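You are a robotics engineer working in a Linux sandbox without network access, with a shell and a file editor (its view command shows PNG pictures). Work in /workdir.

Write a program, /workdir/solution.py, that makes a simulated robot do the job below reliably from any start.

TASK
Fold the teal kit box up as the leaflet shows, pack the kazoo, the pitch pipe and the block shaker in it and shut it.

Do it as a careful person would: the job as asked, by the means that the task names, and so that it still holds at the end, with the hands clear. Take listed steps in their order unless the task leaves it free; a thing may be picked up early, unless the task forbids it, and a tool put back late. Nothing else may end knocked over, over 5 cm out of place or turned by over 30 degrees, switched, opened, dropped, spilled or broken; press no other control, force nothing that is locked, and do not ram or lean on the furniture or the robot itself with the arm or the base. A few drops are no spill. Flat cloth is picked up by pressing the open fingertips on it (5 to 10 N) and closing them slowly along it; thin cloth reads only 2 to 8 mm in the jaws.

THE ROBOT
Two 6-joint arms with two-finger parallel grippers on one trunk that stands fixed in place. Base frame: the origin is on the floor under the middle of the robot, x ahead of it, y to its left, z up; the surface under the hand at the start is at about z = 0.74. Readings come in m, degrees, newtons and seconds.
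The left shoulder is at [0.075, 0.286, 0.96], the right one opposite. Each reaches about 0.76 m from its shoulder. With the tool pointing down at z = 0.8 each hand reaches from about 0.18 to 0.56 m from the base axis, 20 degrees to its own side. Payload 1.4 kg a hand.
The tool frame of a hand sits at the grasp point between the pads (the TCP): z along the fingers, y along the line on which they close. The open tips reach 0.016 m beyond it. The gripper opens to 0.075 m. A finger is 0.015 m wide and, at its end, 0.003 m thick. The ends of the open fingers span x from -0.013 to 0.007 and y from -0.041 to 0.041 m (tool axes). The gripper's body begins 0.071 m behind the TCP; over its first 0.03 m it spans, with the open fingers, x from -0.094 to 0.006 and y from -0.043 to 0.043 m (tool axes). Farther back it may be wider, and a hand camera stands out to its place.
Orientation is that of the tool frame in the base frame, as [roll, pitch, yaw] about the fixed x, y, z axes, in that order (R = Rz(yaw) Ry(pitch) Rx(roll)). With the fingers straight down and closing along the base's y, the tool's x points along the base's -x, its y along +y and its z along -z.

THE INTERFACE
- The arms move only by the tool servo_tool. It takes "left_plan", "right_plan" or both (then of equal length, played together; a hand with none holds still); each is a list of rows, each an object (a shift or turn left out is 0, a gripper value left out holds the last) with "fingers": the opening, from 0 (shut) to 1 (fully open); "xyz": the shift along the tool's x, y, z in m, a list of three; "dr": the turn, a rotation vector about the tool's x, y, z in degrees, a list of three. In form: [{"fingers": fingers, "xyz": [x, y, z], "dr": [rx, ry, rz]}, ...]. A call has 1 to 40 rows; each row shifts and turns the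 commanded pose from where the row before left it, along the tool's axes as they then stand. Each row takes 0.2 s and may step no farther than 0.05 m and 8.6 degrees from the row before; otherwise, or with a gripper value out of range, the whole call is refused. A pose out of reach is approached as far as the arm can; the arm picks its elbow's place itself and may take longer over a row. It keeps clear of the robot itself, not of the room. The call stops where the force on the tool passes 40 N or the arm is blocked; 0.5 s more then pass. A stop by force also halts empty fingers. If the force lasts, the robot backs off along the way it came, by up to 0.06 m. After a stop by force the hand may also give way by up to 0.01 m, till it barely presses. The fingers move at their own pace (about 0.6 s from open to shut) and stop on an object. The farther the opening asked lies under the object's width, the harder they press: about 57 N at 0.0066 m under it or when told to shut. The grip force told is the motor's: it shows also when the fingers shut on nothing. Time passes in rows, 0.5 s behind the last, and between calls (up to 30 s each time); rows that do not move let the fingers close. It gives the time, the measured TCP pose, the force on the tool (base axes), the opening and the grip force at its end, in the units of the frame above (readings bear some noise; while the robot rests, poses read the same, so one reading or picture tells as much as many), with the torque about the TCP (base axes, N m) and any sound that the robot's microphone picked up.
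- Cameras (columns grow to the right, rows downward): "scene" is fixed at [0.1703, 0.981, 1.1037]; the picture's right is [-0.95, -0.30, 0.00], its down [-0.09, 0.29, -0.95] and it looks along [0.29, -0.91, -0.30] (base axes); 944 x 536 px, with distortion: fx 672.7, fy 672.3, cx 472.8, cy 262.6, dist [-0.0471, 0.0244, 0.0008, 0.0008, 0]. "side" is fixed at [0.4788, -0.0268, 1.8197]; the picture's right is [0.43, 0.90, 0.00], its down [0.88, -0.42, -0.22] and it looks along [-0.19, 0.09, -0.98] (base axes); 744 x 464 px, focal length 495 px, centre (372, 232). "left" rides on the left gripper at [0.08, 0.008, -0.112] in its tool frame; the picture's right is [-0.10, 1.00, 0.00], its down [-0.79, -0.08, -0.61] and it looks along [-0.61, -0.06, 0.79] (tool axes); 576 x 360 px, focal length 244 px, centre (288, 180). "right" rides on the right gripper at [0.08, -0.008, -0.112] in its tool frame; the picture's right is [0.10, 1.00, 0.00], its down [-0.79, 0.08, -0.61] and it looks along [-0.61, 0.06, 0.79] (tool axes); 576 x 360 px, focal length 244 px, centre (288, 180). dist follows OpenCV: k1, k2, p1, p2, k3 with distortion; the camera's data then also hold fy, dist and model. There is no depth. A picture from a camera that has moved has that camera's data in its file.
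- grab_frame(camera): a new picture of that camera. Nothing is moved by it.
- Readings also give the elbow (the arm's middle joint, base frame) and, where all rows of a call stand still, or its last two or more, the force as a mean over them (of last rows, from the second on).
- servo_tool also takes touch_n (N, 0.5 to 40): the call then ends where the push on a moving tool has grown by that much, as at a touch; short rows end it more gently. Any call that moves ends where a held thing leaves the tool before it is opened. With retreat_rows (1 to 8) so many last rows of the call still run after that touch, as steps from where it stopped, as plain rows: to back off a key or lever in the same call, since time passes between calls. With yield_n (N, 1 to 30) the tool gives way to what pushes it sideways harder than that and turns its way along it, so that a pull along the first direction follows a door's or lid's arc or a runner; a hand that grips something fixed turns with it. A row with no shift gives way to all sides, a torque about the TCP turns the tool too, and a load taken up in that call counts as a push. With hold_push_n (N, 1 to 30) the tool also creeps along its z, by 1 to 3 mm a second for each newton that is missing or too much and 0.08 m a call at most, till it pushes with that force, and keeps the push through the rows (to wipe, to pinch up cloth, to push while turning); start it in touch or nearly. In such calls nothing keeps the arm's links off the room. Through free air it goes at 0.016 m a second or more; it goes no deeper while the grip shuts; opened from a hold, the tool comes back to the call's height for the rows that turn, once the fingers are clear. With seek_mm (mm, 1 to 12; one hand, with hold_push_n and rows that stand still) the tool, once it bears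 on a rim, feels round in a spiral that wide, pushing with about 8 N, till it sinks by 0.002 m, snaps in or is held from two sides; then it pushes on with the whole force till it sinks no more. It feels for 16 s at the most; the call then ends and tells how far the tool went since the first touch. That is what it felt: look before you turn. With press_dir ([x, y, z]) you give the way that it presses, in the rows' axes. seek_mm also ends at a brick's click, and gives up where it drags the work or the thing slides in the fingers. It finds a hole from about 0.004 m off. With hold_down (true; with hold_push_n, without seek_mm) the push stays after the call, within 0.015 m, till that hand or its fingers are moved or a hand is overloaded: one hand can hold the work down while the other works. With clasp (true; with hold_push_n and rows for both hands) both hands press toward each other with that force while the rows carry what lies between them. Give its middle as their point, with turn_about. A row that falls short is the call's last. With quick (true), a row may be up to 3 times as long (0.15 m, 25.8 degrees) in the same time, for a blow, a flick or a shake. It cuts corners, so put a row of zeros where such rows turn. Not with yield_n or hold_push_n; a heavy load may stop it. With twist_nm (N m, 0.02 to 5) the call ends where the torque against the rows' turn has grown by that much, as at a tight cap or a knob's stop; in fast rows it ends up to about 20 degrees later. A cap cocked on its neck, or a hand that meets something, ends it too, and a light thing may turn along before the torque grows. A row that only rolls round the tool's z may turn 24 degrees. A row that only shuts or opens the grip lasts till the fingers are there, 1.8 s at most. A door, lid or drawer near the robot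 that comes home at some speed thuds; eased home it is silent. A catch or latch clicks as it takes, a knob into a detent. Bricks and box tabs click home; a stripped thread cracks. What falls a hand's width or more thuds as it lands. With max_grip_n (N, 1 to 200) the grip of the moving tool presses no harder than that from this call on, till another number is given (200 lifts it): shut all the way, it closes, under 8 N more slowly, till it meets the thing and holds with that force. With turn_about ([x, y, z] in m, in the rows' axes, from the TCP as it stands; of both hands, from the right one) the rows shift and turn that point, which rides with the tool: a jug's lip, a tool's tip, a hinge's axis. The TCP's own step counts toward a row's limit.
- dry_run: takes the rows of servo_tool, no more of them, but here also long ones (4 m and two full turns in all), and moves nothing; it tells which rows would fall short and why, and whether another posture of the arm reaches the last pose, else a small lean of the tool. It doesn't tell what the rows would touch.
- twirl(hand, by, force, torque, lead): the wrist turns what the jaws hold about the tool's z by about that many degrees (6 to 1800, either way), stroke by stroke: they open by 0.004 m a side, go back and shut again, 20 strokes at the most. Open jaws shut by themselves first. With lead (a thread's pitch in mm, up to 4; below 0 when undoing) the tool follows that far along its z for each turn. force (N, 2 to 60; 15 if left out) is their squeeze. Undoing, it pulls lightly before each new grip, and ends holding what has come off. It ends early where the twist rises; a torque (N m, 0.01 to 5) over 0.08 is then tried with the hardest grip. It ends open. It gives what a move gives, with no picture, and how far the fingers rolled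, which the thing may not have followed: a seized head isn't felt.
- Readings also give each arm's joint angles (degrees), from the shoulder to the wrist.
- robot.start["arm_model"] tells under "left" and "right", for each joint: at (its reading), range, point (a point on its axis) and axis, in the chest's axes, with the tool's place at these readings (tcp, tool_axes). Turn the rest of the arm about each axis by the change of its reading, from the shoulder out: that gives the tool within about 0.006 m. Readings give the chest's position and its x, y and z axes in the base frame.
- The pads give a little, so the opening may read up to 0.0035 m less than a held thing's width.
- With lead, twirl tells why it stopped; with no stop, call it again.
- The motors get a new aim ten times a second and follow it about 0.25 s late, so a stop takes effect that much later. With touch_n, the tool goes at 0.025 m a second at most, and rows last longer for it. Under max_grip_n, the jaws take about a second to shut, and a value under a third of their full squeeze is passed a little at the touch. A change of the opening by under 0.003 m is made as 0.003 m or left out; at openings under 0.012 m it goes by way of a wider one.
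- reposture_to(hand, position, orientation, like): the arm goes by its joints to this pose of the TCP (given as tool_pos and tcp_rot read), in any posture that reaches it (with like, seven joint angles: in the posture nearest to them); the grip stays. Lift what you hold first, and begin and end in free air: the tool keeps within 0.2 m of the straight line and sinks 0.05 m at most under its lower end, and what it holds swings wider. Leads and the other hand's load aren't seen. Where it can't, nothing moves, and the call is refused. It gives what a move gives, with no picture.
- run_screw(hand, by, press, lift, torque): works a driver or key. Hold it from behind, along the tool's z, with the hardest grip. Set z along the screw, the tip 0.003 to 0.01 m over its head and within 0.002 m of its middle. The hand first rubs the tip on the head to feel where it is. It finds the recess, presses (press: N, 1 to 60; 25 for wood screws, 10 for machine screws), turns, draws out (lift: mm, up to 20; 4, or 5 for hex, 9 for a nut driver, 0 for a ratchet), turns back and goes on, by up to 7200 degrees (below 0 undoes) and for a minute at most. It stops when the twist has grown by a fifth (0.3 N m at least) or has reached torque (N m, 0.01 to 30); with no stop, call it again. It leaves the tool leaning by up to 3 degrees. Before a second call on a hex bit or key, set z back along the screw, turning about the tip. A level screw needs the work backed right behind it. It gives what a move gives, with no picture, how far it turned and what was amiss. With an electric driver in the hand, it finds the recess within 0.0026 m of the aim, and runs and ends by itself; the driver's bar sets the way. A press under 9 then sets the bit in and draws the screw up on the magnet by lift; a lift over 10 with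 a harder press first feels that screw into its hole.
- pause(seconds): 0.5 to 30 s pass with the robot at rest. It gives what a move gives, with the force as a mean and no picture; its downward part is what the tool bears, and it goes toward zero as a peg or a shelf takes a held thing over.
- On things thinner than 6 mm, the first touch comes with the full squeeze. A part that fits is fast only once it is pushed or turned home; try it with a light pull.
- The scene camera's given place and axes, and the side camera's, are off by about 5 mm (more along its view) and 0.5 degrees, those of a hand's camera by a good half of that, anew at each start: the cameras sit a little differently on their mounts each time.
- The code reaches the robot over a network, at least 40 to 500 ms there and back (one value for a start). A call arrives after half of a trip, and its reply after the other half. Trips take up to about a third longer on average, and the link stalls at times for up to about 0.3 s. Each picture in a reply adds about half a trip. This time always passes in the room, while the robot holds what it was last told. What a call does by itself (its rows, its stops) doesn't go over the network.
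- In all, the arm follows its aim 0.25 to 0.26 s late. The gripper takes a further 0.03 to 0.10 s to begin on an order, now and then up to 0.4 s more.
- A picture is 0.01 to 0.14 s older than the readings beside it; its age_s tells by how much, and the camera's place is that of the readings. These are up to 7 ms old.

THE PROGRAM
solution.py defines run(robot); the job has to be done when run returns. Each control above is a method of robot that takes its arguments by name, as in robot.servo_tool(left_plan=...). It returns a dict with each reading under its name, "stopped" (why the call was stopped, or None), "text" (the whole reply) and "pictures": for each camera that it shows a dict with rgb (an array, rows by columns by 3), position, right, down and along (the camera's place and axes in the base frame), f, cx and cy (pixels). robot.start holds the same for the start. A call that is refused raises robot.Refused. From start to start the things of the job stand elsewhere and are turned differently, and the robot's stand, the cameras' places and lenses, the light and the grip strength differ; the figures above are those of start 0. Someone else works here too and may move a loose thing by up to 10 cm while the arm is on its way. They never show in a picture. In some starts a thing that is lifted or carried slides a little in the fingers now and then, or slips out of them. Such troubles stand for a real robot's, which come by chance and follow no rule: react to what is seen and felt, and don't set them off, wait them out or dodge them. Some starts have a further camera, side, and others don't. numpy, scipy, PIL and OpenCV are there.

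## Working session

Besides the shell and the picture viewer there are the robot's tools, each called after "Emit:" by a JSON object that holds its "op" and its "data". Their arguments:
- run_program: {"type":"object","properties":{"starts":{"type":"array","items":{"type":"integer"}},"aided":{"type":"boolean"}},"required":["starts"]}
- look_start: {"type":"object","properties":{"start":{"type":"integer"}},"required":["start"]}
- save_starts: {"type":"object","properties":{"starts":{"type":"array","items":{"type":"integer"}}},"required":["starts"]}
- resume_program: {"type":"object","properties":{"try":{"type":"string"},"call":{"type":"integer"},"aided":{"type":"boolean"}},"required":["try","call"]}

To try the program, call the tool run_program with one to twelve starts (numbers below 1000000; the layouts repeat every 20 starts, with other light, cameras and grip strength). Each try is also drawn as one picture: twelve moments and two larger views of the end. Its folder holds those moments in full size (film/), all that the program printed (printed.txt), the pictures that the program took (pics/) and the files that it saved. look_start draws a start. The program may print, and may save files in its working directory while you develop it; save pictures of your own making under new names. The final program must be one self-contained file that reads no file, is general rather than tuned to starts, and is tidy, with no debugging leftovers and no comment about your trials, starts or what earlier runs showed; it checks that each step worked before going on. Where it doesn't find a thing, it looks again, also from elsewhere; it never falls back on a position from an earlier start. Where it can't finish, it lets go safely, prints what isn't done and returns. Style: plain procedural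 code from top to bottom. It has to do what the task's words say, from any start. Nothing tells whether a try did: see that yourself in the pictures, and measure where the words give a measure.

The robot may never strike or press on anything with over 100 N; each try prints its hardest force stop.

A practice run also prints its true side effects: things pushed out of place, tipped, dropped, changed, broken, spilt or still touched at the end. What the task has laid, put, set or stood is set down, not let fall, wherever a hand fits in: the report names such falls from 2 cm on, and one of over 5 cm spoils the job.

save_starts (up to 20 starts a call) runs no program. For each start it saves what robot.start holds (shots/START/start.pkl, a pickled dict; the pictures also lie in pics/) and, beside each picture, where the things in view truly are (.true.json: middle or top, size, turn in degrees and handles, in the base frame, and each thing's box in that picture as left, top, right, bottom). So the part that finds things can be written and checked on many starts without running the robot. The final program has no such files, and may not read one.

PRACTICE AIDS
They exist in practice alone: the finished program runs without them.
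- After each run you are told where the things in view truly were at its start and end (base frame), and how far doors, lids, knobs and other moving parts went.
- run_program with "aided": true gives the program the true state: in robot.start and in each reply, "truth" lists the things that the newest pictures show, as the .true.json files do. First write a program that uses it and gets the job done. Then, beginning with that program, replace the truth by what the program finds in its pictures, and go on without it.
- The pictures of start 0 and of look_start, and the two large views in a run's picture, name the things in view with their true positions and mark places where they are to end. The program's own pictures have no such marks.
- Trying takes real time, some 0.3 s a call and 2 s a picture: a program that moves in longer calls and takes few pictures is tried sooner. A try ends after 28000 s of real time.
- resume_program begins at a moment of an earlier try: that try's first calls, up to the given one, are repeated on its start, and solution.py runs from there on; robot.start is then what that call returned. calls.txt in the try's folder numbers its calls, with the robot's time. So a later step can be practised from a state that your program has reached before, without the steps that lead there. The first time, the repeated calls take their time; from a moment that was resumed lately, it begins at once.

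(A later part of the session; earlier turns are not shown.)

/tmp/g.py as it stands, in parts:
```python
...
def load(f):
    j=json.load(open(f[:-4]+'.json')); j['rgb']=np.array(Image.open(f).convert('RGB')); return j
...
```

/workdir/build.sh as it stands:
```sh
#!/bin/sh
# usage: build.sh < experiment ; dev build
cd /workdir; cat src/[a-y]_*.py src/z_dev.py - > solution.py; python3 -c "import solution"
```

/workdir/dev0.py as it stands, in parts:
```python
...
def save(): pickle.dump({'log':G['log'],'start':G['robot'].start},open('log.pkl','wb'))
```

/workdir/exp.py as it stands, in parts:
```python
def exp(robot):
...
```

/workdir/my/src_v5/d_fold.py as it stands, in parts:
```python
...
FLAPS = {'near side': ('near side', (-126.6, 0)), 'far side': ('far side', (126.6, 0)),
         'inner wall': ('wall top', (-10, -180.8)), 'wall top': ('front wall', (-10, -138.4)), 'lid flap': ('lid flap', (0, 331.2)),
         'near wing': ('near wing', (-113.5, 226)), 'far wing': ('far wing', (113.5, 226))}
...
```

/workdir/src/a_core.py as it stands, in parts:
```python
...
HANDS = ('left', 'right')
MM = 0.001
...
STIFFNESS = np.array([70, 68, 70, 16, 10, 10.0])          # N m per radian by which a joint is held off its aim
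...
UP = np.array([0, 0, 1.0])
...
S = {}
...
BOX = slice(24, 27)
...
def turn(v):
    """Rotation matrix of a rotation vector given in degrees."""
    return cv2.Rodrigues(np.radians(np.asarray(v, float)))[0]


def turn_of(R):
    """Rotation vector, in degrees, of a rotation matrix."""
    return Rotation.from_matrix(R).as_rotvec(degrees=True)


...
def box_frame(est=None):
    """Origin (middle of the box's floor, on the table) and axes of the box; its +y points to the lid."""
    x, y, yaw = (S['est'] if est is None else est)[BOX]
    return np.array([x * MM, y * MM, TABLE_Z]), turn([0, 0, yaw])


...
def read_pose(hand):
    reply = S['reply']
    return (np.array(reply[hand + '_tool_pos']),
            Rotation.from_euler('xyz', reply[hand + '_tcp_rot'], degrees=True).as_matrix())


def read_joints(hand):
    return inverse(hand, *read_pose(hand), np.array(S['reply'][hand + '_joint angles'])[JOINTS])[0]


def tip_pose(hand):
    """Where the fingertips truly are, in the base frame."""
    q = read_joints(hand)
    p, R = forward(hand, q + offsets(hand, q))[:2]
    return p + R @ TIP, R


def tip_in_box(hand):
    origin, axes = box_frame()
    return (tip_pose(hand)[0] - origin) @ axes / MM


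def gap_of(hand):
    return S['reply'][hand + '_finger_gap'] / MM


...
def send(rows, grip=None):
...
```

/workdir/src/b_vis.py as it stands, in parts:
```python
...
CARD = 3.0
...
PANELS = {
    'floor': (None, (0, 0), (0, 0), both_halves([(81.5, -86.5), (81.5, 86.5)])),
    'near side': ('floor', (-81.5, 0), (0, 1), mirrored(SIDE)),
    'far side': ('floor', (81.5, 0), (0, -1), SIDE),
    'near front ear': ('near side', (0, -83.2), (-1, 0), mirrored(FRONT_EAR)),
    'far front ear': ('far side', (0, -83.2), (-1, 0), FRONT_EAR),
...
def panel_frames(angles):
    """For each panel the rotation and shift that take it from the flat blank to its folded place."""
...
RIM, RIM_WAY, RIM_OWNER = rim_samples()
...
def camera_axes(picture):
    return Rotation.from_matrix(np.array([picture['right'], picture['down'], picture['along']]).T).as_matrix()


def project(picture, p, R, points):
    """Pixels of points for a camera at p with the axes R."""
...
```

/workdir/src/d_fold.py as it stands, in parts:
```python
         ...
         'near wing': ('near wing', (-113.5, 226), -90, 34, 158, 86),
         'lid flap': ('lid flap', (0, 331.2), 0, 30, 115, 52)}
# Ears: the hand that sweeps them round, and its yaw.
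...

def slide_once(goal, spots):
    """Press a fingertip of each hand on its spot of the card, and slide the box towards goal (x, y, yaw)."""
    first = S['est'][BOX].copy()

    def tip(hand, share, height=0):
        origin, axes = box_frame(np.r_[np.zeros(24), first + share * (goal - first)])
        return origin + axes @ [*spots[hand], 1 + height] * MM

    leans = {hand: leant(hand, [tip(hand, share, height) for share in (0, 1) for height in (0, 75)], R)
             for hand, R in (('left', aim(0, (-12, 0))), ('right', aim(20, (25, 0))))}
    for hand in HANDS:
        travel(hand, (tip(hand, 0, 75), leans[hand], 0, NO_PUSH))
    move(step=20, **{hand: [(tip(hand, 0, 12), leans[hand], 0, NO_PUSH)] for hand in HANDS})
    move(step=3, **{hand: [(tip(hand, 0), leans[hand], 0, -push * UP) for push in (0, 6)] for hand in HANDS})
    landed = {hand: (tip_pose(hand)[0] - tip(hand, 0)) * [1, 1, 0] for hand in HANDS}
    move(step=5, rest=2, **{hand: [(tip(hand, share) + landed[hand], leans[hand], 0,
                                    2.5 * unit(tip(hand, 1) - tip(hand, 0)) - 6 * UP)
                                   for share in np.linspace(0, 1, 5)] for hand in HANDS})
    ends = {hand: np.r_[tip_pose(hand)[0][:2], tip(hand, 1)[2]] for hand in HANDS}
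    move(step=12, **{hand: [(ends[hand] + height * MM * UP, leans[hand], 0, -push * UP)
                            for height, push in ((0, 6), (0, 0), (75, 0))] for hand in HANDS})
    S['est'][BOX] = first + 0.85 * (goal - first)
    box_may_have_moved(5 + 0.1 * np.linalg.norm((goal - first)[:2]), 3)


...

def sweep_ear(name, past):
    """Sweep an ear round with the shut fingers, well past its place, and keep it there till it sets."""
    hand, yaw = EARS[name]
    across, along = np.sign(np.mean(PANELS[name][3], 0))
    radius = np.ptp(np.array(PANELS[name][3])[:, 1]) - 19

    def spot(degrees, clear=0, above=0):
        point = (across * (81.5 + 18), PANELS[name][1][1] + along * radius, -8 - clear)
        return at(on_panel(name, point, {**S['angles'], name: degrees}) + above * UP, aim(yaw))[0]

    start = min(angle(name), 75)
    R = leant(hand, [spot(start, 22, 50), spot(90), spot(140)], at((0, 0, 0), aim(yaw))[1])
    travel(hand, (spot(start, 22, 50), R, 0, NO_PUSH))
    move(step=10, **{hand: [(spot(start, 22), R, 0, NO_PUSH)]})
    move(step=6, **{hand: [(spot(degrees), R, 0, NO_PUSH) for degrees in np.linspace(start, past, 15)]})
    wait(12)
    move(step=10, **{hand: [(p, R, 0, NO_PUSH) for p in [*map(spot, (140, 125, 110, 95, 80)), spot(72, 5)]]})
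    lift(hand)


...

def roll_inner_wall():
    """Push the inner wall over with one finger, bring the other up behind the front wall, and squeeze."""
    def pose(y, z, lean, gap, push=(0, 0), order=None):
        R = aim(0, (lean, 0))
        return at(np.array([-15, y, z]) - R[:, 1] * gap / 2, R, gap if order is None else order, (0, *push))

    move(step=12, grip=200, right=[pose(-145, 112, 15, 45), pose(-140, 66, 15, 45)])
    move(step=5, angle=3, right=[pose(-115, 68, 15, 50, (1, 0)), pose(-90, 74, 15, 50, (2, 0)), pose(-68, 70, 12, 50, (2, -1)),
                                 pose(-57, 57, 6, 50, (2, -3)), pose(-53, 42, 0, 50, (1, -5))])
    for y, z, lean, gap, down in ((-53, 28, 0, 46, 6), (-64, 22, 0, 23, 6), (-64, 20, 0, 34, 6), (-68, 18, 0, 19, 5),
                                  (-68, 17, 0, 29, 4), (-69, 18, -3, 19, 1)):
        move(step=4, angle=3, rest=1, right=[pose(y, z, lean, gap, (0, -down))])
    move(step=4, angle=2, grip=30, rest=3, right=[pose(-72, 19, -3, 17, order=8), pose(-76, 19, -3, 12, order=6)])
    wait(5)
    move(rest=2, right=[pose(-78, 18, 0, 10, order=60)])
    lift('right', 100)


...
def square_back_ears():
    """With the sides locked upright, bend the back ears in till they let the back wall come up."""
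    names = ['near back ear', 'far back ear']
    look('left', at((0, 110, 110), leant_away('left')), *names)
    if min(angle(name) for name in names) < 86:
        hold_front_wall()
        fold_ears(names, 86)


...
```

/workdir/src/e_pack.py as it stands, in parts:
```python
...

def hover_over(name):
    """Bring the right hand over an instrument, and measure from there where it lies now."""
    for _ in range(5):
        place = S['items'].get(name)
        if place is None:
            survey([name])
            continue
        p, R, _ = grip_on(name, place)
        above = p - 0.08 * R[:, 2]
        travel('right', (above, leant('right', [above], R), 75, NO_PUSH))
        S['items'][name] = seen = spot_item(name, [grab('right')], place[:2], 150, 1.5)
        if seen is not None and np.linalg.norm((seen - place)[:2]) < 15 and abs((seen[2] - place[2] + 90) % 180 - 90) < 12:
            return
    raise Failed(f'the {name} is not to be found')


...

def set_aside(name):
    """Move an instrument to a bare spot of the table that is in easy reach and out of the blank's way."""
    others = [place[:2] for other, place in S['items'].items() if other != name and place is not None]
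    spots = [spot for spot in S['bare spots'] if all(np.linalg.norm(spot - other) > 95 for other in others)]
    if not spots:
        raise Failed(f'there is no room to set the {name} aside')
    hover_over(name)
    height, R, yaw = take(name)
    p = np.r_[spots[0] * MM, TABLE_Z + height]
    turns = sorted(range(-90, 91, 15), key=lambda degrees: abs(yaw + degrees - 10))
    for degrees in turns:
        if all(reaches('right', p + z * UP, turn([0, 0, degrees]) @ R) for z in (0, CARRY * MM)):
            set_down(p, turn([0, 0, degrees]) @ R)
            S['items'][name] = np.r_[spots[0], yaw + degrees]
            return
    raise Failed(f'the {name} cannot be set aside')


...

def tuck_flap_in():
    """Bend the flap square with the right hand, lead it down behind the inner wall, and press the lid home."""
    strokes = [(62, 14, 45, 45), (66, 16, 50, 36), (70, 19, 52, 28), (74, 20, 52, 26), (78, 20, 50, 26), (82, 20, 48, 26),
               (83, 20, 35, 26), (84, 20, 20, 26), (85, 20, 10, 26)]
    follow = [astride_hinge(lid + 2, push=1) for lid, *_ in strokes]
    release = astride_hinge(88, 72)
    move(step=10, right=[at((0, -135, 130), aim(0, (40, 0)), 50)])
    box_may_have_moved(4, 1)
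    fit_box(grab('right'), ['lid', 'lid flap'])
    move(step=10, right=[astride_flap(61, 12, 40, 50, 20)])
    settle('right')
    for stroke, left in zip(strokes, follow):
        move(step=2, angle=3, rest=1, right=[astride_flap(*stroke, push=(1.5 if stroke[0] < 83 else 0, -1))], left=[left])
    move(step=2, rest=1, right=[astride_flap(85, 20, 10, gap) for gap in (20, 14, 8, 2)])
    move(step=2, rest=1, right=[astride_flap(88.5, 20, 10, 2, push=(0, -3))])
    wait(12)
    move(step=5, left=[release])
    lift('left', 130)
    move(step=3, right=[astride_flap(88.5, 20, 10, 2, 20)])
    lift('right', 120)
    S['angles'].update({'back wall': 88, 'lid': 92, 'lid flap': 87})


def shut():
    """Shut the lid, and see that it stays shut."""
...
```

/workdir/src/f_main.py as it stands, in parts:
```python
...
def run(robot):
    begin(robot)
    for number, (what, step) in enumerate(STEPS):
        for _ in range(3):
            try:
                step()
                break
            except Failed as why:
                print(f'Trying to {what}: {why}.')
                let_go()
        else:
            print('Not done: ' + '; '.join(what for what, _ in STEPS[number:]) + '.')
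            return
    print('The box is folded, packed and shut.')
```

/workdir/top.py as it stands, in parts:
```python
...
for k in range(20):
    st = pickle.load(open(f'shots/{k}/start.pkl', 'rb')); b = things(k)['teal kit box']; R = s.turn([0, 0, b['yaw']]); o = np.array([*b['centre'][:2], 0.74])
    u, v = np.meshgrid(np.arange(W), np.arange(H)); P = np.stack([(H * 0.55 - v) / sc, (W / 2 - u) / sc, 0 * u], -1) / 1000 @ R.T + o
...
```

```bash
cd /workdir
cat > src/z_dev.py <<'EOF'


# ---------------------------------------------------------------- DEV ONLY
import pickle, os, re, builtins, sys, time as _time
from PIL import Image
np.set_printoptions(precision=1, suppress=True, linewidth=200)
TN = {'left side': 'near side', 'right side': 'far side', 'left front ear': 'near front ear', 'right front ear': 'far front ear',
      'left back ear': 'near back ear', 'right back ear': 'far back ear', 'left lid wing': 'near wing', 'right lid wing': 'far wing'}
SHORT = {'near side': 'nS', 'far side': 'fS', 'near front ear': 'nFE', 'far front ear': 'fFE', 'near back ear': 'nBE', 'far back ear': 'fBE',
         'front wall': 'FW', 'wall top': 'WT', 'inner wall': 'IW', 'back wall': 'BW', 'lid': 'L', 'near wing': 'nW', 'far wing': 'fW', 'lid flap': 'LF'}
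D = {'n': 0, 'truth': {}, 'calls': 0, 'fresh': set(), 'last': {}, 't0': _time.time(), 'notes': []}
def log(*a, f='log.txt'):
    with open(f, 'a') as h: builtins.print(*a, file=h)
def print(*a): log('!!', *a); builtins.print(*a)
def true_angles(): return {n: t['now'] for n, t in D['truth'].items() if 'now' in t}
def true_box():
    b = D['truth'].get('teal kit box'); return np.array([b['centre'][0] * 1000, b['centre'][1] * 1000, b['yaw']]) if b else np.full(3, np.nan)
def true_item(n):
    b = D['truth'].get(n); return np.array([b['centre'][0] * 1000, b['centre'][1] * 1000, b['yaw'] % 180, b['centre'][2] * 1000 - 740, b['tilt']]) if b else np.full(5, np.nan)
def angs(a): return ' '.join(f'{SHORT[n]}{v:.0f}' for n, v in a.items() if abs(v) > 0.5)
class Spy:
    def __init__(s, robot): s.r = robot; s.start = robot.start; s.Refused = robot.Refused; s.see(robot.start)
    def see(s, r):
        D['fresh'] = set()
        for t in r.get('truth') or []:
            n = t['name'].replace('teal kit box ', ''); D['truth'][TN.get(n, n)] = t; D['fresh'].add(TN.get(n, n))
    def __getattr__(s, k):
        def f(**kw):
            r = getattr(s.r, k)(**kw); D['calls'] += 1; s.see(r)
            if k == 'grab_frame': return r
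            fr, chain = sys._getframe(1), []
            while fr and fr.f_code.co_name != 'run':
                if fr.f_code.co_name not in ('send', 'play', 'move', 'w', 'wait', '<listcomp>', '_look', '_pinch', 'exp', 'go'): chain.append(f'{fr.f_code.co_name}:{fr.f_lineno}')
                fr = fr.f_back
            keep_, S['reply'] = S['reply'], r
            a = true_angles(); ch = {n: v for n, v in a.items() if abs(v - D['last'].get(n, 0)) > 0.7}; D['last'].update(ch)
            hs = [h for h in HANDS if h + '_plan' in kw]
            log(D['calls'], f"{r['time']:.0f}s", '<'.join(chain[:2]), '|', ' '.join(f'{SHORT[n]}{v:.0f}' for n, v in ch.items()), '| B', true_box(),
                *[f"| {h[0]}{tip_in_box(h)} g{gap_of(h):.1f}/{r[h + '_grasp_force']:.0f} F{(np.array(r[h + '_force']) @ box_frame()[1]).round()}" for h in hs],
                *[l for l in r['text'].splitlines() if 'heard' in l], r['stopped'] or '', f='trace.txt')
            if D.get('pinch') and k == 'servo_tool':
                crease, middle = FLAPS[D['pinch']][:2]; inward = np.cross([*PANELS[crease][2], 0.0], UP); y = box_frame()[1].T @ tip_pose('left')[1][:, 1]
                i = (tip_in_box('left') - [*PANELS[crease][1], 0]) @ inward + abs(y @ inward) * gap_of('left') / 2
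                if r['left_force'][2] > 8: D['notes'].append(f"i{i:.0f} g{gap_of('left'):.0f} F{r['left_force'][2]:.0f} A{sum(a.get(c, 0) for c in {crease, D['pinch']}):.0f}")
            S['reply'] = keep_
            for l in r['text'].splitlines():
                if 'heard' in l: log('   SOUND', l)
            return r
        return f
def say(tag='', hands=()):
    log(f"[{D['calls']} {S['reply']['time']:.0f}s real {_time.time() - D['t0']:.0f}] {tag} |", angs(true_angles()), '| box', true_box(),
        *[f"| {h[0]} {tip_in_box(h)} g{gap_of(h):.1f}" for h in hands])
def overlay(c, p, R, ang, s=1.0):
    im = cv2.resize(c['rgb'], None, fx=s, fy=s, interpolation=cv2.INTER_CUBIC)
    for n, (A, t) in panel_frames(ang).items():
        o = np.array(PANELS[n][3]) @ A[:, :2].T + t + np.sign((p - t) @ A[:, 2]) * CARD / 2 * A[:, 2]
        cv2.polylines(im, [np.clip(((project(c, p, R, o) + .5) * s - .5) * 8, -1e5, 1e5).astype(np.int32)], True, (255, 0, 0), 1, cv2.LINE_AA, 3)
    return im
def shot(cam, tag=''):
    c = S['robot'].grab_frame(camera=cam)['pictures'][cam]; im = c['rgb']
    if cam not in HANDS:
        o, B = box_frame(); ctr = o + B @ [0, D.get('focus', 0), 0.05]; uv = project(c, c['position'], camera_axes(c), ctr); w = 0.27 * c['f'] / np.linalg.norm(ctr - c['position'])
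        im = np.array(Image.fromarray(im).resize((640, 400), Image.BICUBIC) if w > 400 else Image.fromarray(im).crop((int(uv[0] - w), int(uv[1] - w * .625), int(uv[0] + w), int(uv[1] + w * .625))).resize((640, 400), Image.BICUBIC))
    keep(im, tag)
def keep(im, tag):
    os.makedirs('v', exist_ok=True); Image.fromarray(im).save(f"v/{D['calls']:03d}_{tag.replace(' ', '_')}.png")
def state(): return {k: v for k, v in S.items() if k != 'robot'}
def dump(name):
    pickle.dump(({**state(), 'reply': {k: v for k, v in S['reply'].items() if k != 'pictures'}}, D), open(f'st_{name}.pkl', 'wb'))
def restore(robot, path):
    s, d = pickle.load(open(path, 'rb')); S.update(s); D.update(d, t0=_time.time()); S['robot'] = Spy(robot)
def slim(p): return {**{k: v for k, v in p.items() if k not in ('usable', 'level', 'share', 'green', 'teal', 'rgb')}, 'png': cv2.imencode('.png', p['rgb'])[1]}
def save_case(kind, obj):
    os.makedirs('c', exist_ok=True); D['n'] += 1; pickle.dump(obj, open(f"c/{kind}_{D['calls']:03d}_{D['n']}.pkl", 'wb'))
_fit_box, _spot_item, _pinch, _begin, _free, _let_go = fit_box, spot_item, pinch, begin, free_table_beyond, let_go
def fit_box(picture, creases=()):
    before = pickle.loads(pickle.dumps({k: S[k] for k in ('est', 'cov', 'angles', 'arm')})); S['fit'] = None
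    ok = _fit_box(picture, creases); f = S['fit']; a = true_angles()
    save_case('fit', dict(S=before, picture=slim(picture), creases=list(creases), angles=a, box=true_box(), ok=ok))
    log(f"  {D['calls']} fit {picture['hand'][0]} {'ok' if ok else 'BAD'}", *([f'{f[3]}/{f[5]} d{f[6][:3].round()}', ' '.join(f'{SHORT[c]}{f[2][c]:.0f}/{a.get(c, np.nan):.0f}(n{n})' for c, n in zip(creases, f[7]))] if f else []),
        'box', S['est'][BOX].round(), 'err', (S['est'][BOX] - true_box()).round())
    return ok
def spot_item(name, pictures, centre, half, step):
    r = _spot_item(name, pictures, centre, half, step); t = true_item(name)
    save_case('spot', dict(S={k: S[k] for k in ('est', 'cov', 'angles', 'arm')}, pictures=[slim(p) for p in pictures], name=name, args=(centre, half, step), true=t))
    if r is not None or not np.abs(t[:2] - centre).max() > half: log(f"  {D['calls']} spot {name[:5]} n{len(pictures)}", r, 'true', t)
    return r
def pinch(name):
    D['pinch'] = name; D['notes'] = []
    try: _pinch(name)
    finally: D['pinch'] = None; log('     pinch', SHORT[name], ' | '.join(D['notes']), f"bias {S['landing'].get(name, 0):.0f}")
def begin(robot): _begin(Spy(robot))
def free_table_beyond(pictures):
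    r = _free(pictures); l = D['truth'].get('leaflet')
    save_case('free', dict(S={k: S[k] for k in ('est', 'cov', 'angles', 'arm')}, pictures=[slim(p) for p in pictures], leaflet=l))
    log(f'  room {r:.0f}', l and (l['centre'], l['size'], l['yaw'])); return r
def let_go():
    say('FAILED', HANDS); shot('scene', 'failed'); _let_go()
def _wrap(i, step):
    def w():
        step(); say(f'== {i} {step.__name__}'); dump(str(i))
        if i >= 5: shot('scene', step.__name__); dump(str(i)); log(f"   resume {i} at {D['calls']}")
    return w
STEPS = [(what, _wrap(i, step)) for i, (what, step) in enumerate(STEPS)]
_run = run
def go(robot, first=0, last=99, path=None):
    global STEPS, begin
    STEPS = STEPS[first:last + 1]
    if path: begin = lambda robot: restore(robot, path)
    _run(robot)
def run(robot):
    import traceback
    try: exp(robot)
    except Exception as e:
        log('ERR', repr(e), [f'{f.name}:{f.line[:70]}' for f in traceback.extract_tb(e.__traceback__)[1:]][-4:])
        try: say('end'); shot('scene', 'err')
        except Exception: pass
EOF
cat > kin.py <<'EOF'
# kinematic dry run of the whole job on the 20 layouts with perfect sensing
import pickle, sys, glob, json, traceback, numpy as np
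exec(''.join(open(f).read() for f in sorted(glob.glob('/workdir/src/[a-y]*.py'))))
def things(k):
    T = {}
    for f in glob.glob(f'/workdir/shots/{k}/pics/*.true.json'):
        d = json.load(open(f))
        for t in (d if isinstance(d, list) else d['things']): T[t['name']] = t
    return T
W = {}
class Kin:
    class Refused(Exception): pass
    def __init__(s, k): s.start = pickle.load(open(f'/workdir/shots/{k}/start.pkl', 'rb')); s.r = dict(s.start, stopped=None, text='', time=0); s.calls = 0
    def pause(s, seconds): s.r['time'] += seconds; s.calls += 1; return s.r
    def servo_tool(s, max_grip_n=None, **plans):
        s.calls += 1; r = dict(s.r)
        for key, rows in plans.items():
            h = key[:-5]; p = np.array(r[h + '_tool_pos']); R = Rotation.from_euler('xyz', r[h + '_tcp_rot'], degrees=True).as_matrix()
            for row in rows:
                if np.linalg.norm(row.get('xyz', 0)) > 0.05 or np.linalg.norm(row.get('dr', 0)) > 8.6: raise s.Refused(str(row))
                p = p + R @ row.get('xyz', [0, 0, 0]); R = R @ turn(row.get('dr', [0, 0, 0]))
                if 'fingers' in row: r[h + '_finger_gap'] = row['fingers'] * 0.075
            r[h + '_tool_pos'] = p; r[h + '_tcp_rot'] = Rotation.from_matrix(R).as_euler('xyz', degrees=True); r[h + '_joint angles'] = np.insert(S['hand'][h]['q'], 2, 0)
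            W['minr'] = min(W.get('minr', 9), p[0])
        r['time'] += 0.2 * len(rows) + 0.9; s.r = r; return r
FRICTION_LAG = FRICTION_LAG * 0; STIFFNESS = STIFFNESS * 100
def grab(hand): return None
def learn_mount(p): return True
def prepared(p, h=None): return p
def find_box(p): return True
def fit_box(p, creases=()):
    S['est'][BOX] = W['box']; S['angles'].update({c: W['a'].get(c, 0) for c in creases}); return True
def free_table_beyond(p):
    o, A = box_frame(); return (o / MM + RIM @ A.T)[:, 0].max() + W['gap']
def bare_table(p, c, half, step): return np.ones((2 * half // step + 1,) * 2, np.float32)
def spot_item(name, p, centre, half, step):
    v = S['items'].get(name); v = W['items'][name] if v is None else v
    return v if np.abs(v[:2] - centre).max() < half else None
def after(name, fn):
    f = globals()[name]
    def g(*a): r = f(*a); fn(*a); return r
    globals()[name] = g
def bump(c): W['a'][c] = {0: 30, 30: 76 if c != 'lid flap' else 65}.get(W['a'].get(c, 0), 92)
after('pinch', lambda n: bump(FLAPS[n][0]))
after('sweep_ear', lambda n, p: W['a'].update({n: 92 if W['a'].get(n) else 80}))
after('slide_once', lambda g, s: (W.update(box=g.copy()), W['ev'].append(f'slide{g[:2].round()}')))
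after('roll_inner_wall', lambda: S.update(clicks=2))
after('tuck_flap_in', lambda: W['a'].update({'back wall': 88, 'lid': 92}))
after('set_aside', lambda n: W['ev'].append(f"aside {n[:4]}{S['items'][n].round()}"))
after('hover_over', lambda n: W.update(w=ITEMS[n][1]))
def close_on(hand, n):
    if n == 25: W['a']['back wall'] = 40
    g = W['w'] if n == 18 else 2.5; send({hand: [{'fingers': g / 75}]}); return g
_tipped = tipped
def tipped(h, w):
    Q = _tipped(h, w); a = turn_of(Q)[1]
    if abs(a) > 1: W['ev'].append(f'tip{a:.0f}')
    return Q
def print(*a): W['ev'].append(' '.join(map(str, a)))
import builtins
for k in map(int, sys.argv[2:] or range(20)):
    T = things(k); b = T['teal kit box']; W.clear()
    W.update(box=np.array([b['centre'][0] * 1000, b['centre'][1] * 1000, b['yaw']]), a={}, ev=[], gap=float(sys.argv[1]),
             items={n: np.array([T[n]['centre'][0] * 1000, T[n]['centre'][1] * 1000, T[n]['yaw'] % 180]) if n in T else np.array([400, -330., 0]) for n in ITEMS})
    r = Kin(k); _b = begin
    def begin(robot, _b=_b): _b(robot); S['est'][BOX] = W['box']
    try: run(r)
    except Exception: builtins.print(traceback.format_exc()[-700:])
    begin = _b
    builtins.print(k, r.calls, f"{r.r['time']:.0f}s x>{W['minr']:.3f}", '; '.join(W['ev']).replace('The box is folded, packed and shut.', 'OK'))
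EOF
echo 'def exp(robot): go(robot, 0, 1)' | ./build.sh; time python3 kin.py 20 13 1 6
```

```text
13 339 1139s x>0.252 slide[364. 100.]; slide[375.  30.]; OK
1 379 1267s x>0.212 slide[297. 100.]; slide[324. 100.]; slide[309.  30.]; slide[349.  30.]; tip15; tip10; aside pitc[ 400. -260.   11.]; aside kazo[ 400. -260.   17.]; OK
6 360 1196s x>0.253 aside kazo[ 400. -260.   11.]; slide[365. 100.]; slide[375.  30.]; aside bloc[ 400. -260.   30.]; OK
real	0m11.233s
user	0m11.378s
sys	0m0.056s
```

```bash
cd /workdir; time python3 kin.py 30 | cut -c1-330
```

```text
0 359 1201s x>0.251 aside pitc[ 380. -260.   16.]; aside bloc[ 320. -340.   39.]; slide[365. 100.]; slide[375.  30.]; OK
1 379 1265s x>0.222 slide[307. 100.]; slide[334. 100.]; slide[319.  30.]; slide[359.  30.]; tip5; aside pitc[ 400. -260.   11.]; aside kazo[ 400. -260.   17.]; OK
2 349 1163s x>0.253 aside bloc[ 400. -260.   17.]; slide[365. 100.]; slide[375.  30.]; OK
3 314 1090s x>0.228 slide[314. 100.]; slide[341. 100.]; slide[326.  30.]; slide[366.  30.]; Trying to pack the instruments: the right hand cannot reach [0.207, -0.195, 0.743].; Trying to pack the instruments: the right hand cannot reach [0.207, -0.195, 0.743].; Trying to pack the instruments: the right hand cannot reach [0.207, 
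4 350 1162s x>0.253 slide[365. 100.]; slide[375.  30.]; aside kazo[ 400. -260.    6.]; OK
5 358 1207s x>0.224 aside pitc[ 400. -260.   16.]; slide[337. 100.]; slide[349.  30.]; slide[375.  30.]; OK
6 360 1196s x>0.253 aside kazo[ 400. -260.   11.]; slide[365. 100.]; slide[375.  30.]; aside bloc[ 400. -260.   30.]; OK
7 358 1198s x>0.208 aside kazo[ 400. -260.    5.]; slide[320. 100.]; slide[332.  30.]; slide[372.  30.]; OK
8 370 1214s x>0.253 aside kazo[ 400. -260.    7.]; aside pitc[ 330. -330.   40.]; slide[365. 100.]; slide[375.  30.]; aside pitc[ 330. -330.    9.]; OK
9 320 1082s x>0.246 slide[365. 100.]; slide[375.  30.]; aside kazo[ 400. -260.    6.]; Trying to pack the instruments: the right hand cannot reach [0.327, -0.362, 0.743].; Trying to pack the instruments: the right hand cannot reach [0.327, -0.362, 0.743].; Trying to pack the instruments: the right hand cannot reach [0.327, -0.36
10 370 1215s x>0.253 aside bloc[ 400. -260.   15.]; aside pitc[ 330. -330.   38.]; slide[365. 100.]; slide[375.  30.]; aside pitc[ 330. -330.    9.]; OK
11 350 1169s x>0.253 slide[365. 100.]; slide[375.  30.]; aside kazo[ 380. -280.    4.]; OK
12 359 1203s x>0.253 aside pitc[ 400. -260.    5.]; aside bloc[ 330. -330.   39.]; slide[365. 100.]; slide[375.  30.]; OK
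13 339 1139s x>0.253 slide[365. 100.]; slide[375.  30.]; OK
14 349 1168s x>0.253 aside pitc[ 380. -260.    4.]; slide[365. 100.]; slide[375.  30.]; OK
15 284 996s x>0.251 slide[363. 100.]; slide[375.  30.]; Trying to pack the instruments: the right hand cannot reach [0.243, -0.27, 0.743].; Trying to pack the instruments: the right hand cannot reach [0.243, -0.27, 0.743].; Trying to pack the instruments: the right hand cannot reach [0.243, -0.27, 0.743].; Not done: pack the ins
16 379 1258s x>0.203 slide[312. 100.]; slide[339. 100.]; slide[324.  30.]; slide[364.  30.]; aside pitc[ 400. -300.    4.]; aside kazo[ 400. -300.   17.]; OK
17 349 1173s x>0.253 aside pitc[ 380. -210.   15.]; slide[365. 100.]; slide[375.  30.]; OK
18 349 1166s x>0.253 aside bloc[ 440. -310.    6.]; slide[365. 100.]; slide[375.  30.]; OK
19 350 1169s x>0.253 slide[365. 100.]; slide[375.  30.]; aside pitc[ 480. -260.   17.]; OK
real	1m5.996s
user	1m6.062s
sys	0m0.100s
```

Emit:
{"op": "run_program", "data": {"starts": [1,6,10,16], "aided": true}}

```text
start 1: the program ran to its end; ended at 52 s after 19 calls; force stops 0; side effects: none; picture: runs/054_start1/film.png
truly, at the start (base frame, m): teal kit box middle [0.292, -0.078, 0.741], turned 6.0 degrees; kazoo middle [0.223, -0.314, 0.753], turned -73.0 degrees; teal kit box inside top [0.291, -0.076, 0.743], turned 6.0 degrees; pitch pipe middle [0.32, -0.317, 0.749], turned 89.0 degrees; block shaker middle [0.429, -0.406, 0.755], turned 8.0 degrees; teal kit box back wall middle [0.28, 0.031, 0.741], turned to -0.0 degrees (shut 90.0, open 0.0); teal kit box left back ear middle [0.177, 0.02, 0.741], turned to 0.0 degrees (shut 90.0, open 0.0); teal kit box inner wall middle [0.308, -0.237, 0.741], turned to 0.0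 degrees (shut 90.0, open 0.0); teal kit box right back ear middle [0.384, 0.041, 0.741], turned to 0.0 degrees (shut 90.0, open 0.0); teal kit box left side middle [0.188, -0.088, 0.741], turned to 0.0 degrees (shut 90.0, open 0.0); teal kit box wall top middle [0.306, -0.212, 0.741], turned to -0.0 degrees (shut 90.0, open 0.0); teal kit box lid middle [0.269, 0.135, 0.741], turned to 0.0 degrees (shut 90.0, open 0.0); teal kit box right side middle [0.395, -0.067, 0.741], turned to 0.0 degrees (shut 90.0, open 0.0); teal kit box front wall middle [0.303, -0.186, 0.741], turned to -0.0 degrees (shut 90.0, open 0.0); teal kit box left lid wing middle [0.175, 0.128, 0.741], turned to 0.0 degrees (shut 90.0, open 0.0); teal kit box left front ear middle [0.2, -0.2, 0.741], turned to -0.0 degrees (shut 90.0, open 0.0)
truly, at the end (base frame, m): teal kit box middle [0.292, -0.078, 0.741], turned 6.0 degrees; kazoo middle [0.223, -0.314, 0.753], turned -73.0 degrees; teal kit box inside top [0.291, -0.076, 0.743], turned 6.0 degrees; pitch pipe middle [0.32, -0.317, 0.749], turned 89.0 degrees; block shaker middle [0.429, -0.406, 0.755], turned 8.0 degrees; teal kit box inner wall middle [0.308, -0.237, 0.741], turned to 0.0 degrees (shut 90.0, open 0.0); yellow patch lead middle [0.295, -0.607, 0.743]; teal kit box lid flap middle [0.259, 0.233, 0.741], turned to 0.0 degrees (shut 90.0, open 0.0); red patch lead middle [0.375, -0.607, 0.743]; blue patch lead middle [0.215, -0.607, 0.743]; teal kit box wall top middle [0.306, -0.212, 0.741], turned to -0.0 degrees (shut 90.0, open 0.0); teal kit box front wall middle [0.303, -0.186, 0.741], turned to -0.0 degrees (shut 90.0, open 0.0); teal kit box left front ear middle [0.2, -0.2, 0.741], turned to -0.0 degrees (shut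 90.0, open 0.0); yellow patch lead middle [0.455, -0.607, 0.743]; teal kit box right front ear middle [0.407, -0.178, 0.741], turned to -0.0 degrees (shut 90.0, open 0.0); yellow patch plug middle [0.315, -0.712, 0.747], turned 14.0 degrees
truly, parts that move: teal kit box back wall turns from 90 (shut) to 0 (open) degrees: -0 at the start, -0 to -0 on the way, -0 at the end; teal kit box left back ear turns from 90 (shut) to 0 (open) degrees: 0 at the start, 0 to 0 on the way, 0 at the end; teal kit box inner wall turns from 90 (shut) to 0 (open) degrees: 0 at the start, 0 to 0 on the way, 0 at the end; teal kit box right back ear turns from 90 (shut) to 0 (open) degrees: 0 at the start, 0 to 0 on the way, 0 at the end; teal kit box left side turns from 90 (shut) to 0 (open) degrees: 0 at the start, 0 to 0 on the way, 0 at the end; teal kit box wall top turns from 90 (shut) to 0 (open) degrees: -0 at the start, -0 to -0 on the way, -0 at the end; teal kit box lid turns from 90 (shut) to 0 (open) degrees: 0 at the start, 0 to 0 on the way, 0 at the end; teal kit box right side turns from 90 (shut) to 0 (open) degrees: 0 at the start, 0 to 0 on the way, 0 at the end
The box is folded, packed and shut.

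start 6: the program ran to its end; ended at 76 s after 35 calls; force stops 0; side effects: none; picture: runs/054_start6/film.png
truly, at the start (base frame, m): teal kit box middle [0.482, 0.163, 0.741], turned 24.0 degrees; kazoo middle [0.415, -0.081, 0.753], turned -4.0 degrees; teal kit box inside top [0.482, 0.164, 0.743], turned 24.0 degrees; pitch pipe middle [0.545, -0.192, 0.749], turned -105.0 degrees; block shaker middle [0.706, -0.077, 0.755], turned 180.0 degrees; teal kit box left side middle [0.387, 0.12, 0.741], turned to 0.0 degrees (shut 90.0, open 0.0); teal kit box left back ear middle [0.343, 0.219, 0.741], turned to 0.0 degrees (shut 90.0, open 0.0); teal kit box left front ear middle [0.433, 0.018, 0.741], turned to -0.0 degrees (shut 90.0, open 0.0); teal kit box back wall middle [0.437, 0.262, 0.741], turned to -0.0 degrees (shut 90.0, open 0.0); teal kit box front wall middle [0.527, 0.063, 0.741], turned to -0.0 degrees (shut 90.0, open 0.0); teal kit box left lid wing middle [0.307, 0.321, 0.741], turned to 0.0 degrees (shut 90.0, open 0.0); teal kit box wall top middle [0.538, 0.04, 0.741], turned to -0.0 degrees (shut 90.0, open 0.0); teal kit box inner wall middle [0.548, 0.016, 0.741], turned to 0.0 degrees (shut 90.0, open 0.0); teal kit box lid middle [0.394, 0.357, 0.741], turned to 0.0 degrees (shut 90.0, open 0.0); teal kit box right side middle [0.577, 0.206, 0.741], turned to 0.0 degrees (shut 90.0, open 0.0); teal kit box right back ear middle [0.532, 0.305, 0.741], turned to 0.0 degrees (shut 90.0, open 0.0)
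truly, at the end (base frame, m): teal kit box middle [0.482, 0.163, 0.741], turned 24.0 degrees; kazoo middle [0.423, -0.26, 0.753], turned 10.0 degrees; teal kit box inside top [0.482, 0.164, 0.743], turned 24.0 degrees; pitch pipe middle [0.545, -0.192, 0.749], turned -105.0 degrees; block shaker middle [0.706, -0.077, 0.755], turned 180.0 degrees; teal kit box lid flap middle [0.354, 0.448, 0.741], turned to 0.0 degrees (shut 90.0, open 0.0); teal kit box left lid wing middle [0.307, 0.321, 0.741], turned to 0.0 degrees (shut 90.0, open 0.0); teal kit box lid middle [0.394, 0.357, 0.741], turned to 0.0 degrees (shut 90.0, open 0.0); blue patch lead middle [0.416, -0.457, 0.743]; blue patch plug middle [0.395, -0.562, 0.747], turned 111.0 degrees; teal kit box right lid wing middle [0.479, 0.399, 0.741], turned to 0.0 degrees (shut 90.0, open 0.0); blue patch plug middle [0.435, -0.562, 0.747], turned 12.0 degrees; yellow patch lead middle [0.495, -0.456, 0.743]; teal kit box back wall middle [0.437, 0.262, 0.741], turned to -0.0 degrees (shut 90.0, open 0.0); teal kit box left back ear middle [0.343, 0.219, 0.741], turned to 0.0 degrees (shut 90.0, open 0.0); yellow patch plug middle [0.475, -0.562, 0.747], turned 171.0 degrees
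truly, parts that move: teal kit box left side turns from 90 (shut) to 0 (open) degrees: 0 at the start, 0 to 0 on the way, 0 at the end; teal kit box left back ear turns from 90 (shut) to 0 (open) degrees: 0 at the start, 0 to 0 on the way, 0 at the end; teal kit box left front ear turns from 90 (shut) to 0 (open) degrees: -0 at the start, -0 to -0 on the way, -0 at the end; teal kit box back wall turns from 90 (shut) to 0 (open) degrees: -0 at the start, -0 to -0 on the way, -0 at the end; teal kit box front wall turns from 90 (shut) to 0 (open) degrees: -0 at the start, -0 to -0 on the way, -0 at the end; teal kit box left lid wing turns from 90 (shut) to 0 (open) degrees: 0 at the start, 0 to 0 on the way, 0 at the end; teal kit box wall top turns from 90 (shut) to 0 (open) degrees: -0 at the start, -0 to -0 on the way, -0 at the end; teal kit box inner wall turns from 90 (shut) to 0 (open) degrees: 0 at the start, 0 to 0 on the way, 0 at the end
The box is folded, packed and shut.

start 10: the program ran to its end; ended at 89 s after 44 calls; force stops 0; side effects: none; picture: runs/054_start10/film.png
truly, at the start (base frame, m): teal kit box middle [0.384, 0.251, 0.741], turned -10.0 degrees; kazoo middle [0.447, -0.129, 0.753], turned -170.0 degrees; teal kit box inside top [0.385, 0.253, 0.743], turned -10.0 degrees; pitch pipe middle [0.426, -0.013, 0.749], turned -10.0 degrees; block shaker middle [0.29, -0.006, 0.755], turned 150.0 degrees; teal kit box left side middle [0.282, 0.269, 0.741], turned to 0.0 degrees (shut 90.0, open 0.0); teal kit box left front ear middle [0.263, 0.159, 0.741], turned to -0.0 degrees (shut 90.0, open 0.0); teal kit box front wall middle [0.365, 0.143, 0.741], turned to -0.0 degrees (shut 90.0, open 0.0);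 teal kit box wall top middle [0.361, 0.118, 0.741], turned to -0.0 degrees (shut 90.0, open 0.0); teal kit box inner wall middle [0.357, 0.093, 0.741], turned to 0.0 degrees (shut 90.0, open 0.0); teal kit box left back ear middle [0.301, 0.376, 0.741], turned to 0.0 degrees (shut 90.0, open 0.0); teal kit box back wall middle [0.403, 0.359, 0.741], turned to -0.0 degrees (shut 90.0, open 0.0); blue patch lead middle [0.316, -0.407, 0.743]; teal kit box right side middle [0.487, 0.233, 0.741], turned to 0.0 degrees (shut 90.0, open 0.0); teal kit box right front ear middle [0.467, 0.123, 0.741], turned to -0.0 degrees (shut 90.0, open 0.0); blue patch plug middle [0.295, -0.512, 0.747], turned 111.0 degrees
truly, at the end (base frame, m): teal kit box middle [0.384, 0.251, 0.741], turned -10.0 degrees; kazoo middle [0.447, -0.129, 0.753], turned -170.0 degrees; teal kit box inside top [0.385, 0.253, 0.743], turned -10.0 degrees; pitch pipe middle [0.401, -0.258, 0.749], turned -39.0 degrees; block shaker middle [0.29, -0.006, 0.755], turned 150.0 degrees; blue patch lead middle [0.316, -0.407, 0.743]; teal kit box left back ear middle [0.301, 0.376, 0.741], turned to 0.0 degrees (shut 90.0, open 0.0); teal kit box left lid wing middle [0.329, 0.48, 0.741], turned to 0.0 degrees (shut 90.0, open 0.0); blue patch plug middle [0.295, -0.512, 0.747], turned 111.0 degrees; blue patch plug middle [0.335, -0.512, 0.747], turned 12.0 degrees; yellow patch lead middle [0.395, -0.406, 0.743]; yellow patch plug middle [0.375, -0.512, 0.747], turned 171.0 degrees; teal kit box back wall middle [0.403, 0.359, 0.741], turned to -0.0 degrees (shut 90.0, open 0.0); teal kit box lid middle [0.421, 0.461, 0.741], turned to 0.0 degrees (shut 90.0, open 0.0); yellow patch plug middle [0.415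, -0.512, 0.747], turned 14.0 degrees; teal kit box left side middle [0.282, 0.269, 0.741], turned to 0.0 degrees (shut 90.0, open 0.0)
truly, parts that move: teal kit box left side turns from 90 (shut) to 0 (open) degrees: 0 at the start, 0 to 0 on the way, 0 at the end; teal kit box left front ear turns from 90 (shut) to 0 (open) degrees: -0 at the start, -0 to -0 on the way, -0 at the end; teal kit box front wall turns from 90 (shut) to 0 (open) degrees: -0 at the start, -0 to -0 on the way, -0 at the end; teal kit box wall top turns from 90 (shut) to 0 (open) degrees: -0 at the start, -0 to -0 on the way, -0 at the end; teal kit box inner wall turns from 90 (shut) to 0 (open) degrees: 0 at the start, 0 to 0 on the way, 0 at the end; teal kit box left back ear turns from 90 (shut) to 0 (open) degrees: 0 at the start, 0 to 0 on the way, 0 at the end; teal kit box back wall turns from 90 (shut) to 0 (open) degrees: -0 at the start, -0 to -0 on the way, -0 at the end; teal kit box right side turns from 90 (shut) to 0 (open) degrees: 0 at the start, 0 to 0 on the way, 0 at the end
The box is folded, packed and shut.

start 16: the program ran to its end; ended at 51 s after 19 calls; force stops 0; side effects: none; picture: runs/054_start16/film.png
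truly, at the start (base frame, m): teal kit box middle [0.302, 0.129, 0.741], turned 3.0 degrees; kazoo middle [0.296, -0.254, 0.753], turned 32.0 degrees; teal kit box inside top [0.302, 0.131, 0.743], turned 3.0 degrees; pitch pipe middle [0.2, -0.14, 0.749], turned -154.0 degrees; block shaker middle [0.425, -0.207, 0.755], turned 19.0 degrees; teal kit box front wall middle [0.308, 0.02, 0.741], turned to -0.0 degrees (shut 90.0, open 0.0); teal kit box wall top middle [0.309, -0.006, 0.741], turned to -0.0 degrees (shut 90.0, open 0.0); teal kit box left front ear middle [0.204, 0.012, 0.741], turned to -0.0 degrees (shut 90.0, open 0.0); teal kit box inner wall middle [0.311, -0.031, 0.741], turned to 0.0 degrees (shut 90.0, open 0.0); teal kit box left side middle [0.198, 0.123, 0.741], turned to 0.0 degrees (shut 90.0, open 0.0); teal kit box right front ear middle [0.412, 0.023, 0.741], turned to -0.0 degrees (shut 90.0, open 0.0); teal kit box right side middle [0.406, 0.135, 0.741], turned to 0.0 degrees (shut 90.0, open 0.0); teal kit box back wall middle [0.296, 0.238, 0.741], turned to -0.0 degrees (shut 90.0, open 0.0); teal kit box left back ear middle [0.192, 0.232, 0.741], turned to 0.0 degrees (shut 90.0, open 0.0); teal kit box right back ear middle [0.4, 0.243, 0.741], turned to 0.0 degrees (shut 90.0, open 0.0); leaflet middle [0.566, 0.144, 0.873], turned -85.0 degrees
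truly, at the end (base frame, m): teal kit box middle [0.302, 0.129, 0.741], turned 3.0 degrees; kazoo middle [0.296, -0.254, 0.753], turned 32.0 degrees; teal kit box inside top [0.302, 0.131, 0.743], turned 3.0 degrees; pitch pipe middle [0.2, -0.14, 0.749], turned -154.0 degrees; block shaker middle [0.425, -0.207, 0.755], turned 19.0 degrees; teal kit box lid flap middle [0.285, 0.441, 0.741], turned to 0.0 degrees (shut 90.0, open 0.0); teal kit box lid middle [0.29, 0.342, 0.741], turned to 0.0 degrees (shut 90.0, open 0.0); yellow patch lead middle [0.295, -0.507, 0.743]; teal kit box right lid wing middle [0.384, 0.35, 0.741], turned to 0.0 degrees (shut 90.0, open 0.0); red patch lead middle [0.375, -0.507, 0.743]; blue patch lead middle [0.215, -0.507, 0.743]; teal kit box left lid wing middle [0.196, 0.34, 0.741], turned to 0.0 degrees (shut 90.0, open 0.0); yellow patch lead middle [0.455, -0.507, 0.743]; yellow patch plug middle [0.315, -0.612, 0.747], turned 14.0 degrees; teal kit box back wall middle [0.296, 0.238, 0.741], turned to -0.0 degrees (shut 90.0, open 0.0); yellow patch plug middle [0.275, -0.612, 0.747], turned 171.0 degrees
truly, parts that move: teal kit box front wall turns from 90 (shut) to 0 (open) degrees: -0 at the start, -0 to -0 on the way, -0 at the end; teal kit box wall top turns from 90 (shut) to 0 (open) degrees: -0 at the start, -0 to -0 on the way, -0 at the end; teal kit box left front ear turns from 90 (shut) to 0 (open) degrees: -0 at the start, -0 to -0 on the way, -0 at the end; teal kit box inner wall turns from 90 (shut) to 0 (open) degrees: 0 at the start, 0 to 0 on the way, 0 at the end; teal kit box left side turns from 90 (shut) to 0 (open) degrees: 0 at the start, 0 to 0 on the way, 0 at the end; teal kit box right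 front ear turns from 90 (shut) to 0 (open) degrees: -0 at the start, -0 to -0 on the way, -0 at the end; teal kit box right side turns from 90 (shut) to 0 (open) degrees: 0 at the start, 0 to 0 on the way, 0 at the end; teal kit box back wall turns from 90 (shut) to 0 (open) degrees: -0 at the start, -0 to -0 on the way, -0 at the end
The box is folded, packed and shut.
```

```bash
cd /workdir; for k in 1 6 10 16; do echo "## $k"; cut -c1-190 runs/054_start$k/log.txt; stat -c '%w %y' runs/054_start$k/log.txt | cut -c12-19,48-56; done
```

```text
## 1
  3 fit l ok 182/228 d[ 0. -4.  6.]  box [296. -77.   7.] err [4. 1. 1.]
  5 fit l ok 183/209 d[ 3.  1. -0.]  box [292. -77.   6.] err [0. 1. 0.]
  7 fit l ok 203/247 d[-1.  2. -0.]  box [293. -78.   7.] err [ 1. -0.  1.]
  room 488 None
  10 fit r ok 230/241 d[ 4.  1. -1.]  box [294. -79.   7.] err [ 2. -1.  1.]
  12 fit r ok 217/235 d[ 1. -0.  0.]  box [296. -79.   6.] err [ 4. -1. -0.]
  14 fit r ok 208/239 d[-0.  2.  0.]  box [295. -81.   6.] err [ 3. -3. -0.]
  18 spot pitch n2 [ 321. -322.    0.] true [ 320. -317.   89.    9.    0.]
  18 spot kazoo n2 [ 225. -322.  108.] true [ 223. -314.  107.   13.    0.]
  18 spot block n2 [ 432. -412.    9.] true [ 429. -406.    8.   15.    0.]
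[18 47s real 33] == 0 get_bearings |  | box [292. -78.   6.]
[19 52s real 35] == 1 make_room |  | box [292. -78.   6.]
!! The box is folded, packed and shut.
00:47:3600:48:07.
## 6
  3 fit l ok 240/260 d[6. 0. 7.]  box [474. 156.  22.] err [-8. -7. -2.]
  5 fit l ok 141/175 d[1. 1. 0.]  box [473. 154.  22.] err [-9. -9. -2.]
  7 fit l ok 221/260 d[1. 1. 0.]  box [472. 152.  22.] err [-10. -11.  -2.]
  room 682 None
  10 fit r ok 252/291 d[-13.  -5.   3.]  box [478. 161.  24.] err [-4. -2.  0.]
  12 fit r ok 197/239 d[-5.  2.  1.]  box [481. 163.  24.] err [-1.  0.  0.]
  14 fit r ok 213/261 d[ 2.  0. -0.]  box [479. 162.  24.] err [-3. -1.  0.]
  18 spot pitch n2 [ 540. -199.    0.] true [ 545. -192.   75.    9.    0.]
  18 spot kazoo n2 [414. -91.   0.] true [415. -81. 176.  13.   0.]
  18 spot block n2 [696. -85.   0.] true [706. -77.   0.  15.   0.]
[18 43s real 30] == 0 get_bearings |  | box [482. 163.  24.]
  20 spot kazoo n1 [418.5 -83.5 175.5] true [415. -81. 176.  13.   0.]
[35 76s real 53] == 1 make_room |  | box [482. 163.  24.]
!! The box is folded, packed and shut.
00:47:3800:48:26.
## 10
  3 fit l ok 233/248 d[12.  4.  6.]  box [375. 249. -11.] err [-9. -2. -1.]
  5 fit l ok 191/214 d[-0.  2. -0.]  box [373. 247. -11.] err [-11.  -4.  -1.]
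  7 fit l ok 188/215 d[1. 1. 1.]  box [372. 247. -11.] err [-12.  -4.  -1.]
  room 557 ([0.663, 0.304, 0.873], [0.42, 0.193, 0.265], -89.0)
  10 fit r ok 269/277 d[-10.  -3.   3.]  box [376. 249.  -8.] err [-8. -2.  2.]
  12 fit r ok 205/242 d[-0. -0.  3.]  box [377. 250.  -8.] err [-7. -1.  2.]
  14 fit r ok 227/236 d[ 0.  3. -0.]  box [378. 250. -10.] err [-6. -1.  0.]
  18 spot pitch n2 [417. -19.   0.] true [426. -13. 170.   9.   0.]
  18 spot kazoo n2 [ 441. -136.    9.] true [ 447. -129.   10.   13.    0.]
  18 spot block n2 None true [290.  -6. 150.  15.   0.]
  20 spot pitch n3 [420. -19.   0.] true [426. -13. 170.   9.   0.]
  20 spot kazoo n3 [ 441. -136.    9.] true [ 447. -129.   10.   13.    0.]
  20 spot block n3 None true [290.  -6. 150.  15.   0.]
  22 spot pitch n4 [420. -19.   0.] true [426. -13. 170.   9.   0.]
  22 spot kazoo n4 [ 441. -136.    9.] true [ 447. -129.   10.   13.    0.]
  22 spot block n4 None true [290.  -6. 150.  15.   0.]
  24 spot pitch n5 [417. -16.   0.] true [426. -13. 170.   9.   0.]
  24 spot kazoo n5 [ 441. -133.    9.] true [ 447. -129.   10.   13.    0.]
  24 spot block n5 None true [290.  -6. 150.  15.   0.]
  26 spot pitch n6 [417. -19.   0.] true [426. -13. 170.   9.   0.]
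  26 spot kazoo n6 [ 438. -136.    9.] true [ 447. -129.   10.   13.    0.]
  26 spot block n6 None true [290.  -6. 150.  15.   0.]
[26 58s real 42] == 0 get_bearings |  | box [384. 251. -10.]
  28 spot pitch n1 [418.5 -14.5   0. ] true [426. -13. 170.   9.   0.]
[44 89s real 66] == 1 make_room |  | box [384. 251. -10.]
!! The box is folded, packed and shut.
00:47:3600:48:40.
## 16
  3 fit l ok 180/233 d[-11.   9.  -2.]  box [310. 131.   3.] err [ 8.  2. -0.]
  5 fit l ok 188/203 d[1. 0. 1.]  box [306. 132.   3.] err [ 4.  3. -0.]
  7 fit l ok 220/262 d[-2. -1.  0.]  box [308. 133.   3.] err [6. 4. 0.]
  room 476 ([0.566, 0.144, 0.873], [0.42, 0.193, 0.265], -85.0)
  10 fit r ok 241/255 d[ 9. -5.  6.]  box [304. 134.   2.] err [ 2.  5. -1.]
  12 fit r ok 185/219 d[ 1.  1. -0.]  box [303. 132.   1.] err [ 1.  3. -2.]
  14 fit r ok 224/247 d[-4. -2. -0.]  box [305. 131.   2.] err [ 3.  2. -1.]
  18 spot pitch n2 [ 204. -142.    0.] true [ 200. -140.   26.    9.    0.]
  18 spot kazoo n2 [ 300. -256.   27.] true [ 296. -254.   32.   13.    0.]
  18 spot block n2 [ 429. -211.   18.] true [ 425. -207.   19.   15.    0.]
[18 47s real 33] == 0 get_bearings |  | box [302. 129.   3.]
[19 51s real 35] == 1 make_room |  | box [302. 129.   3.]
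!! The box is folded, packed and shut.
00:47:3800:48:08.
```

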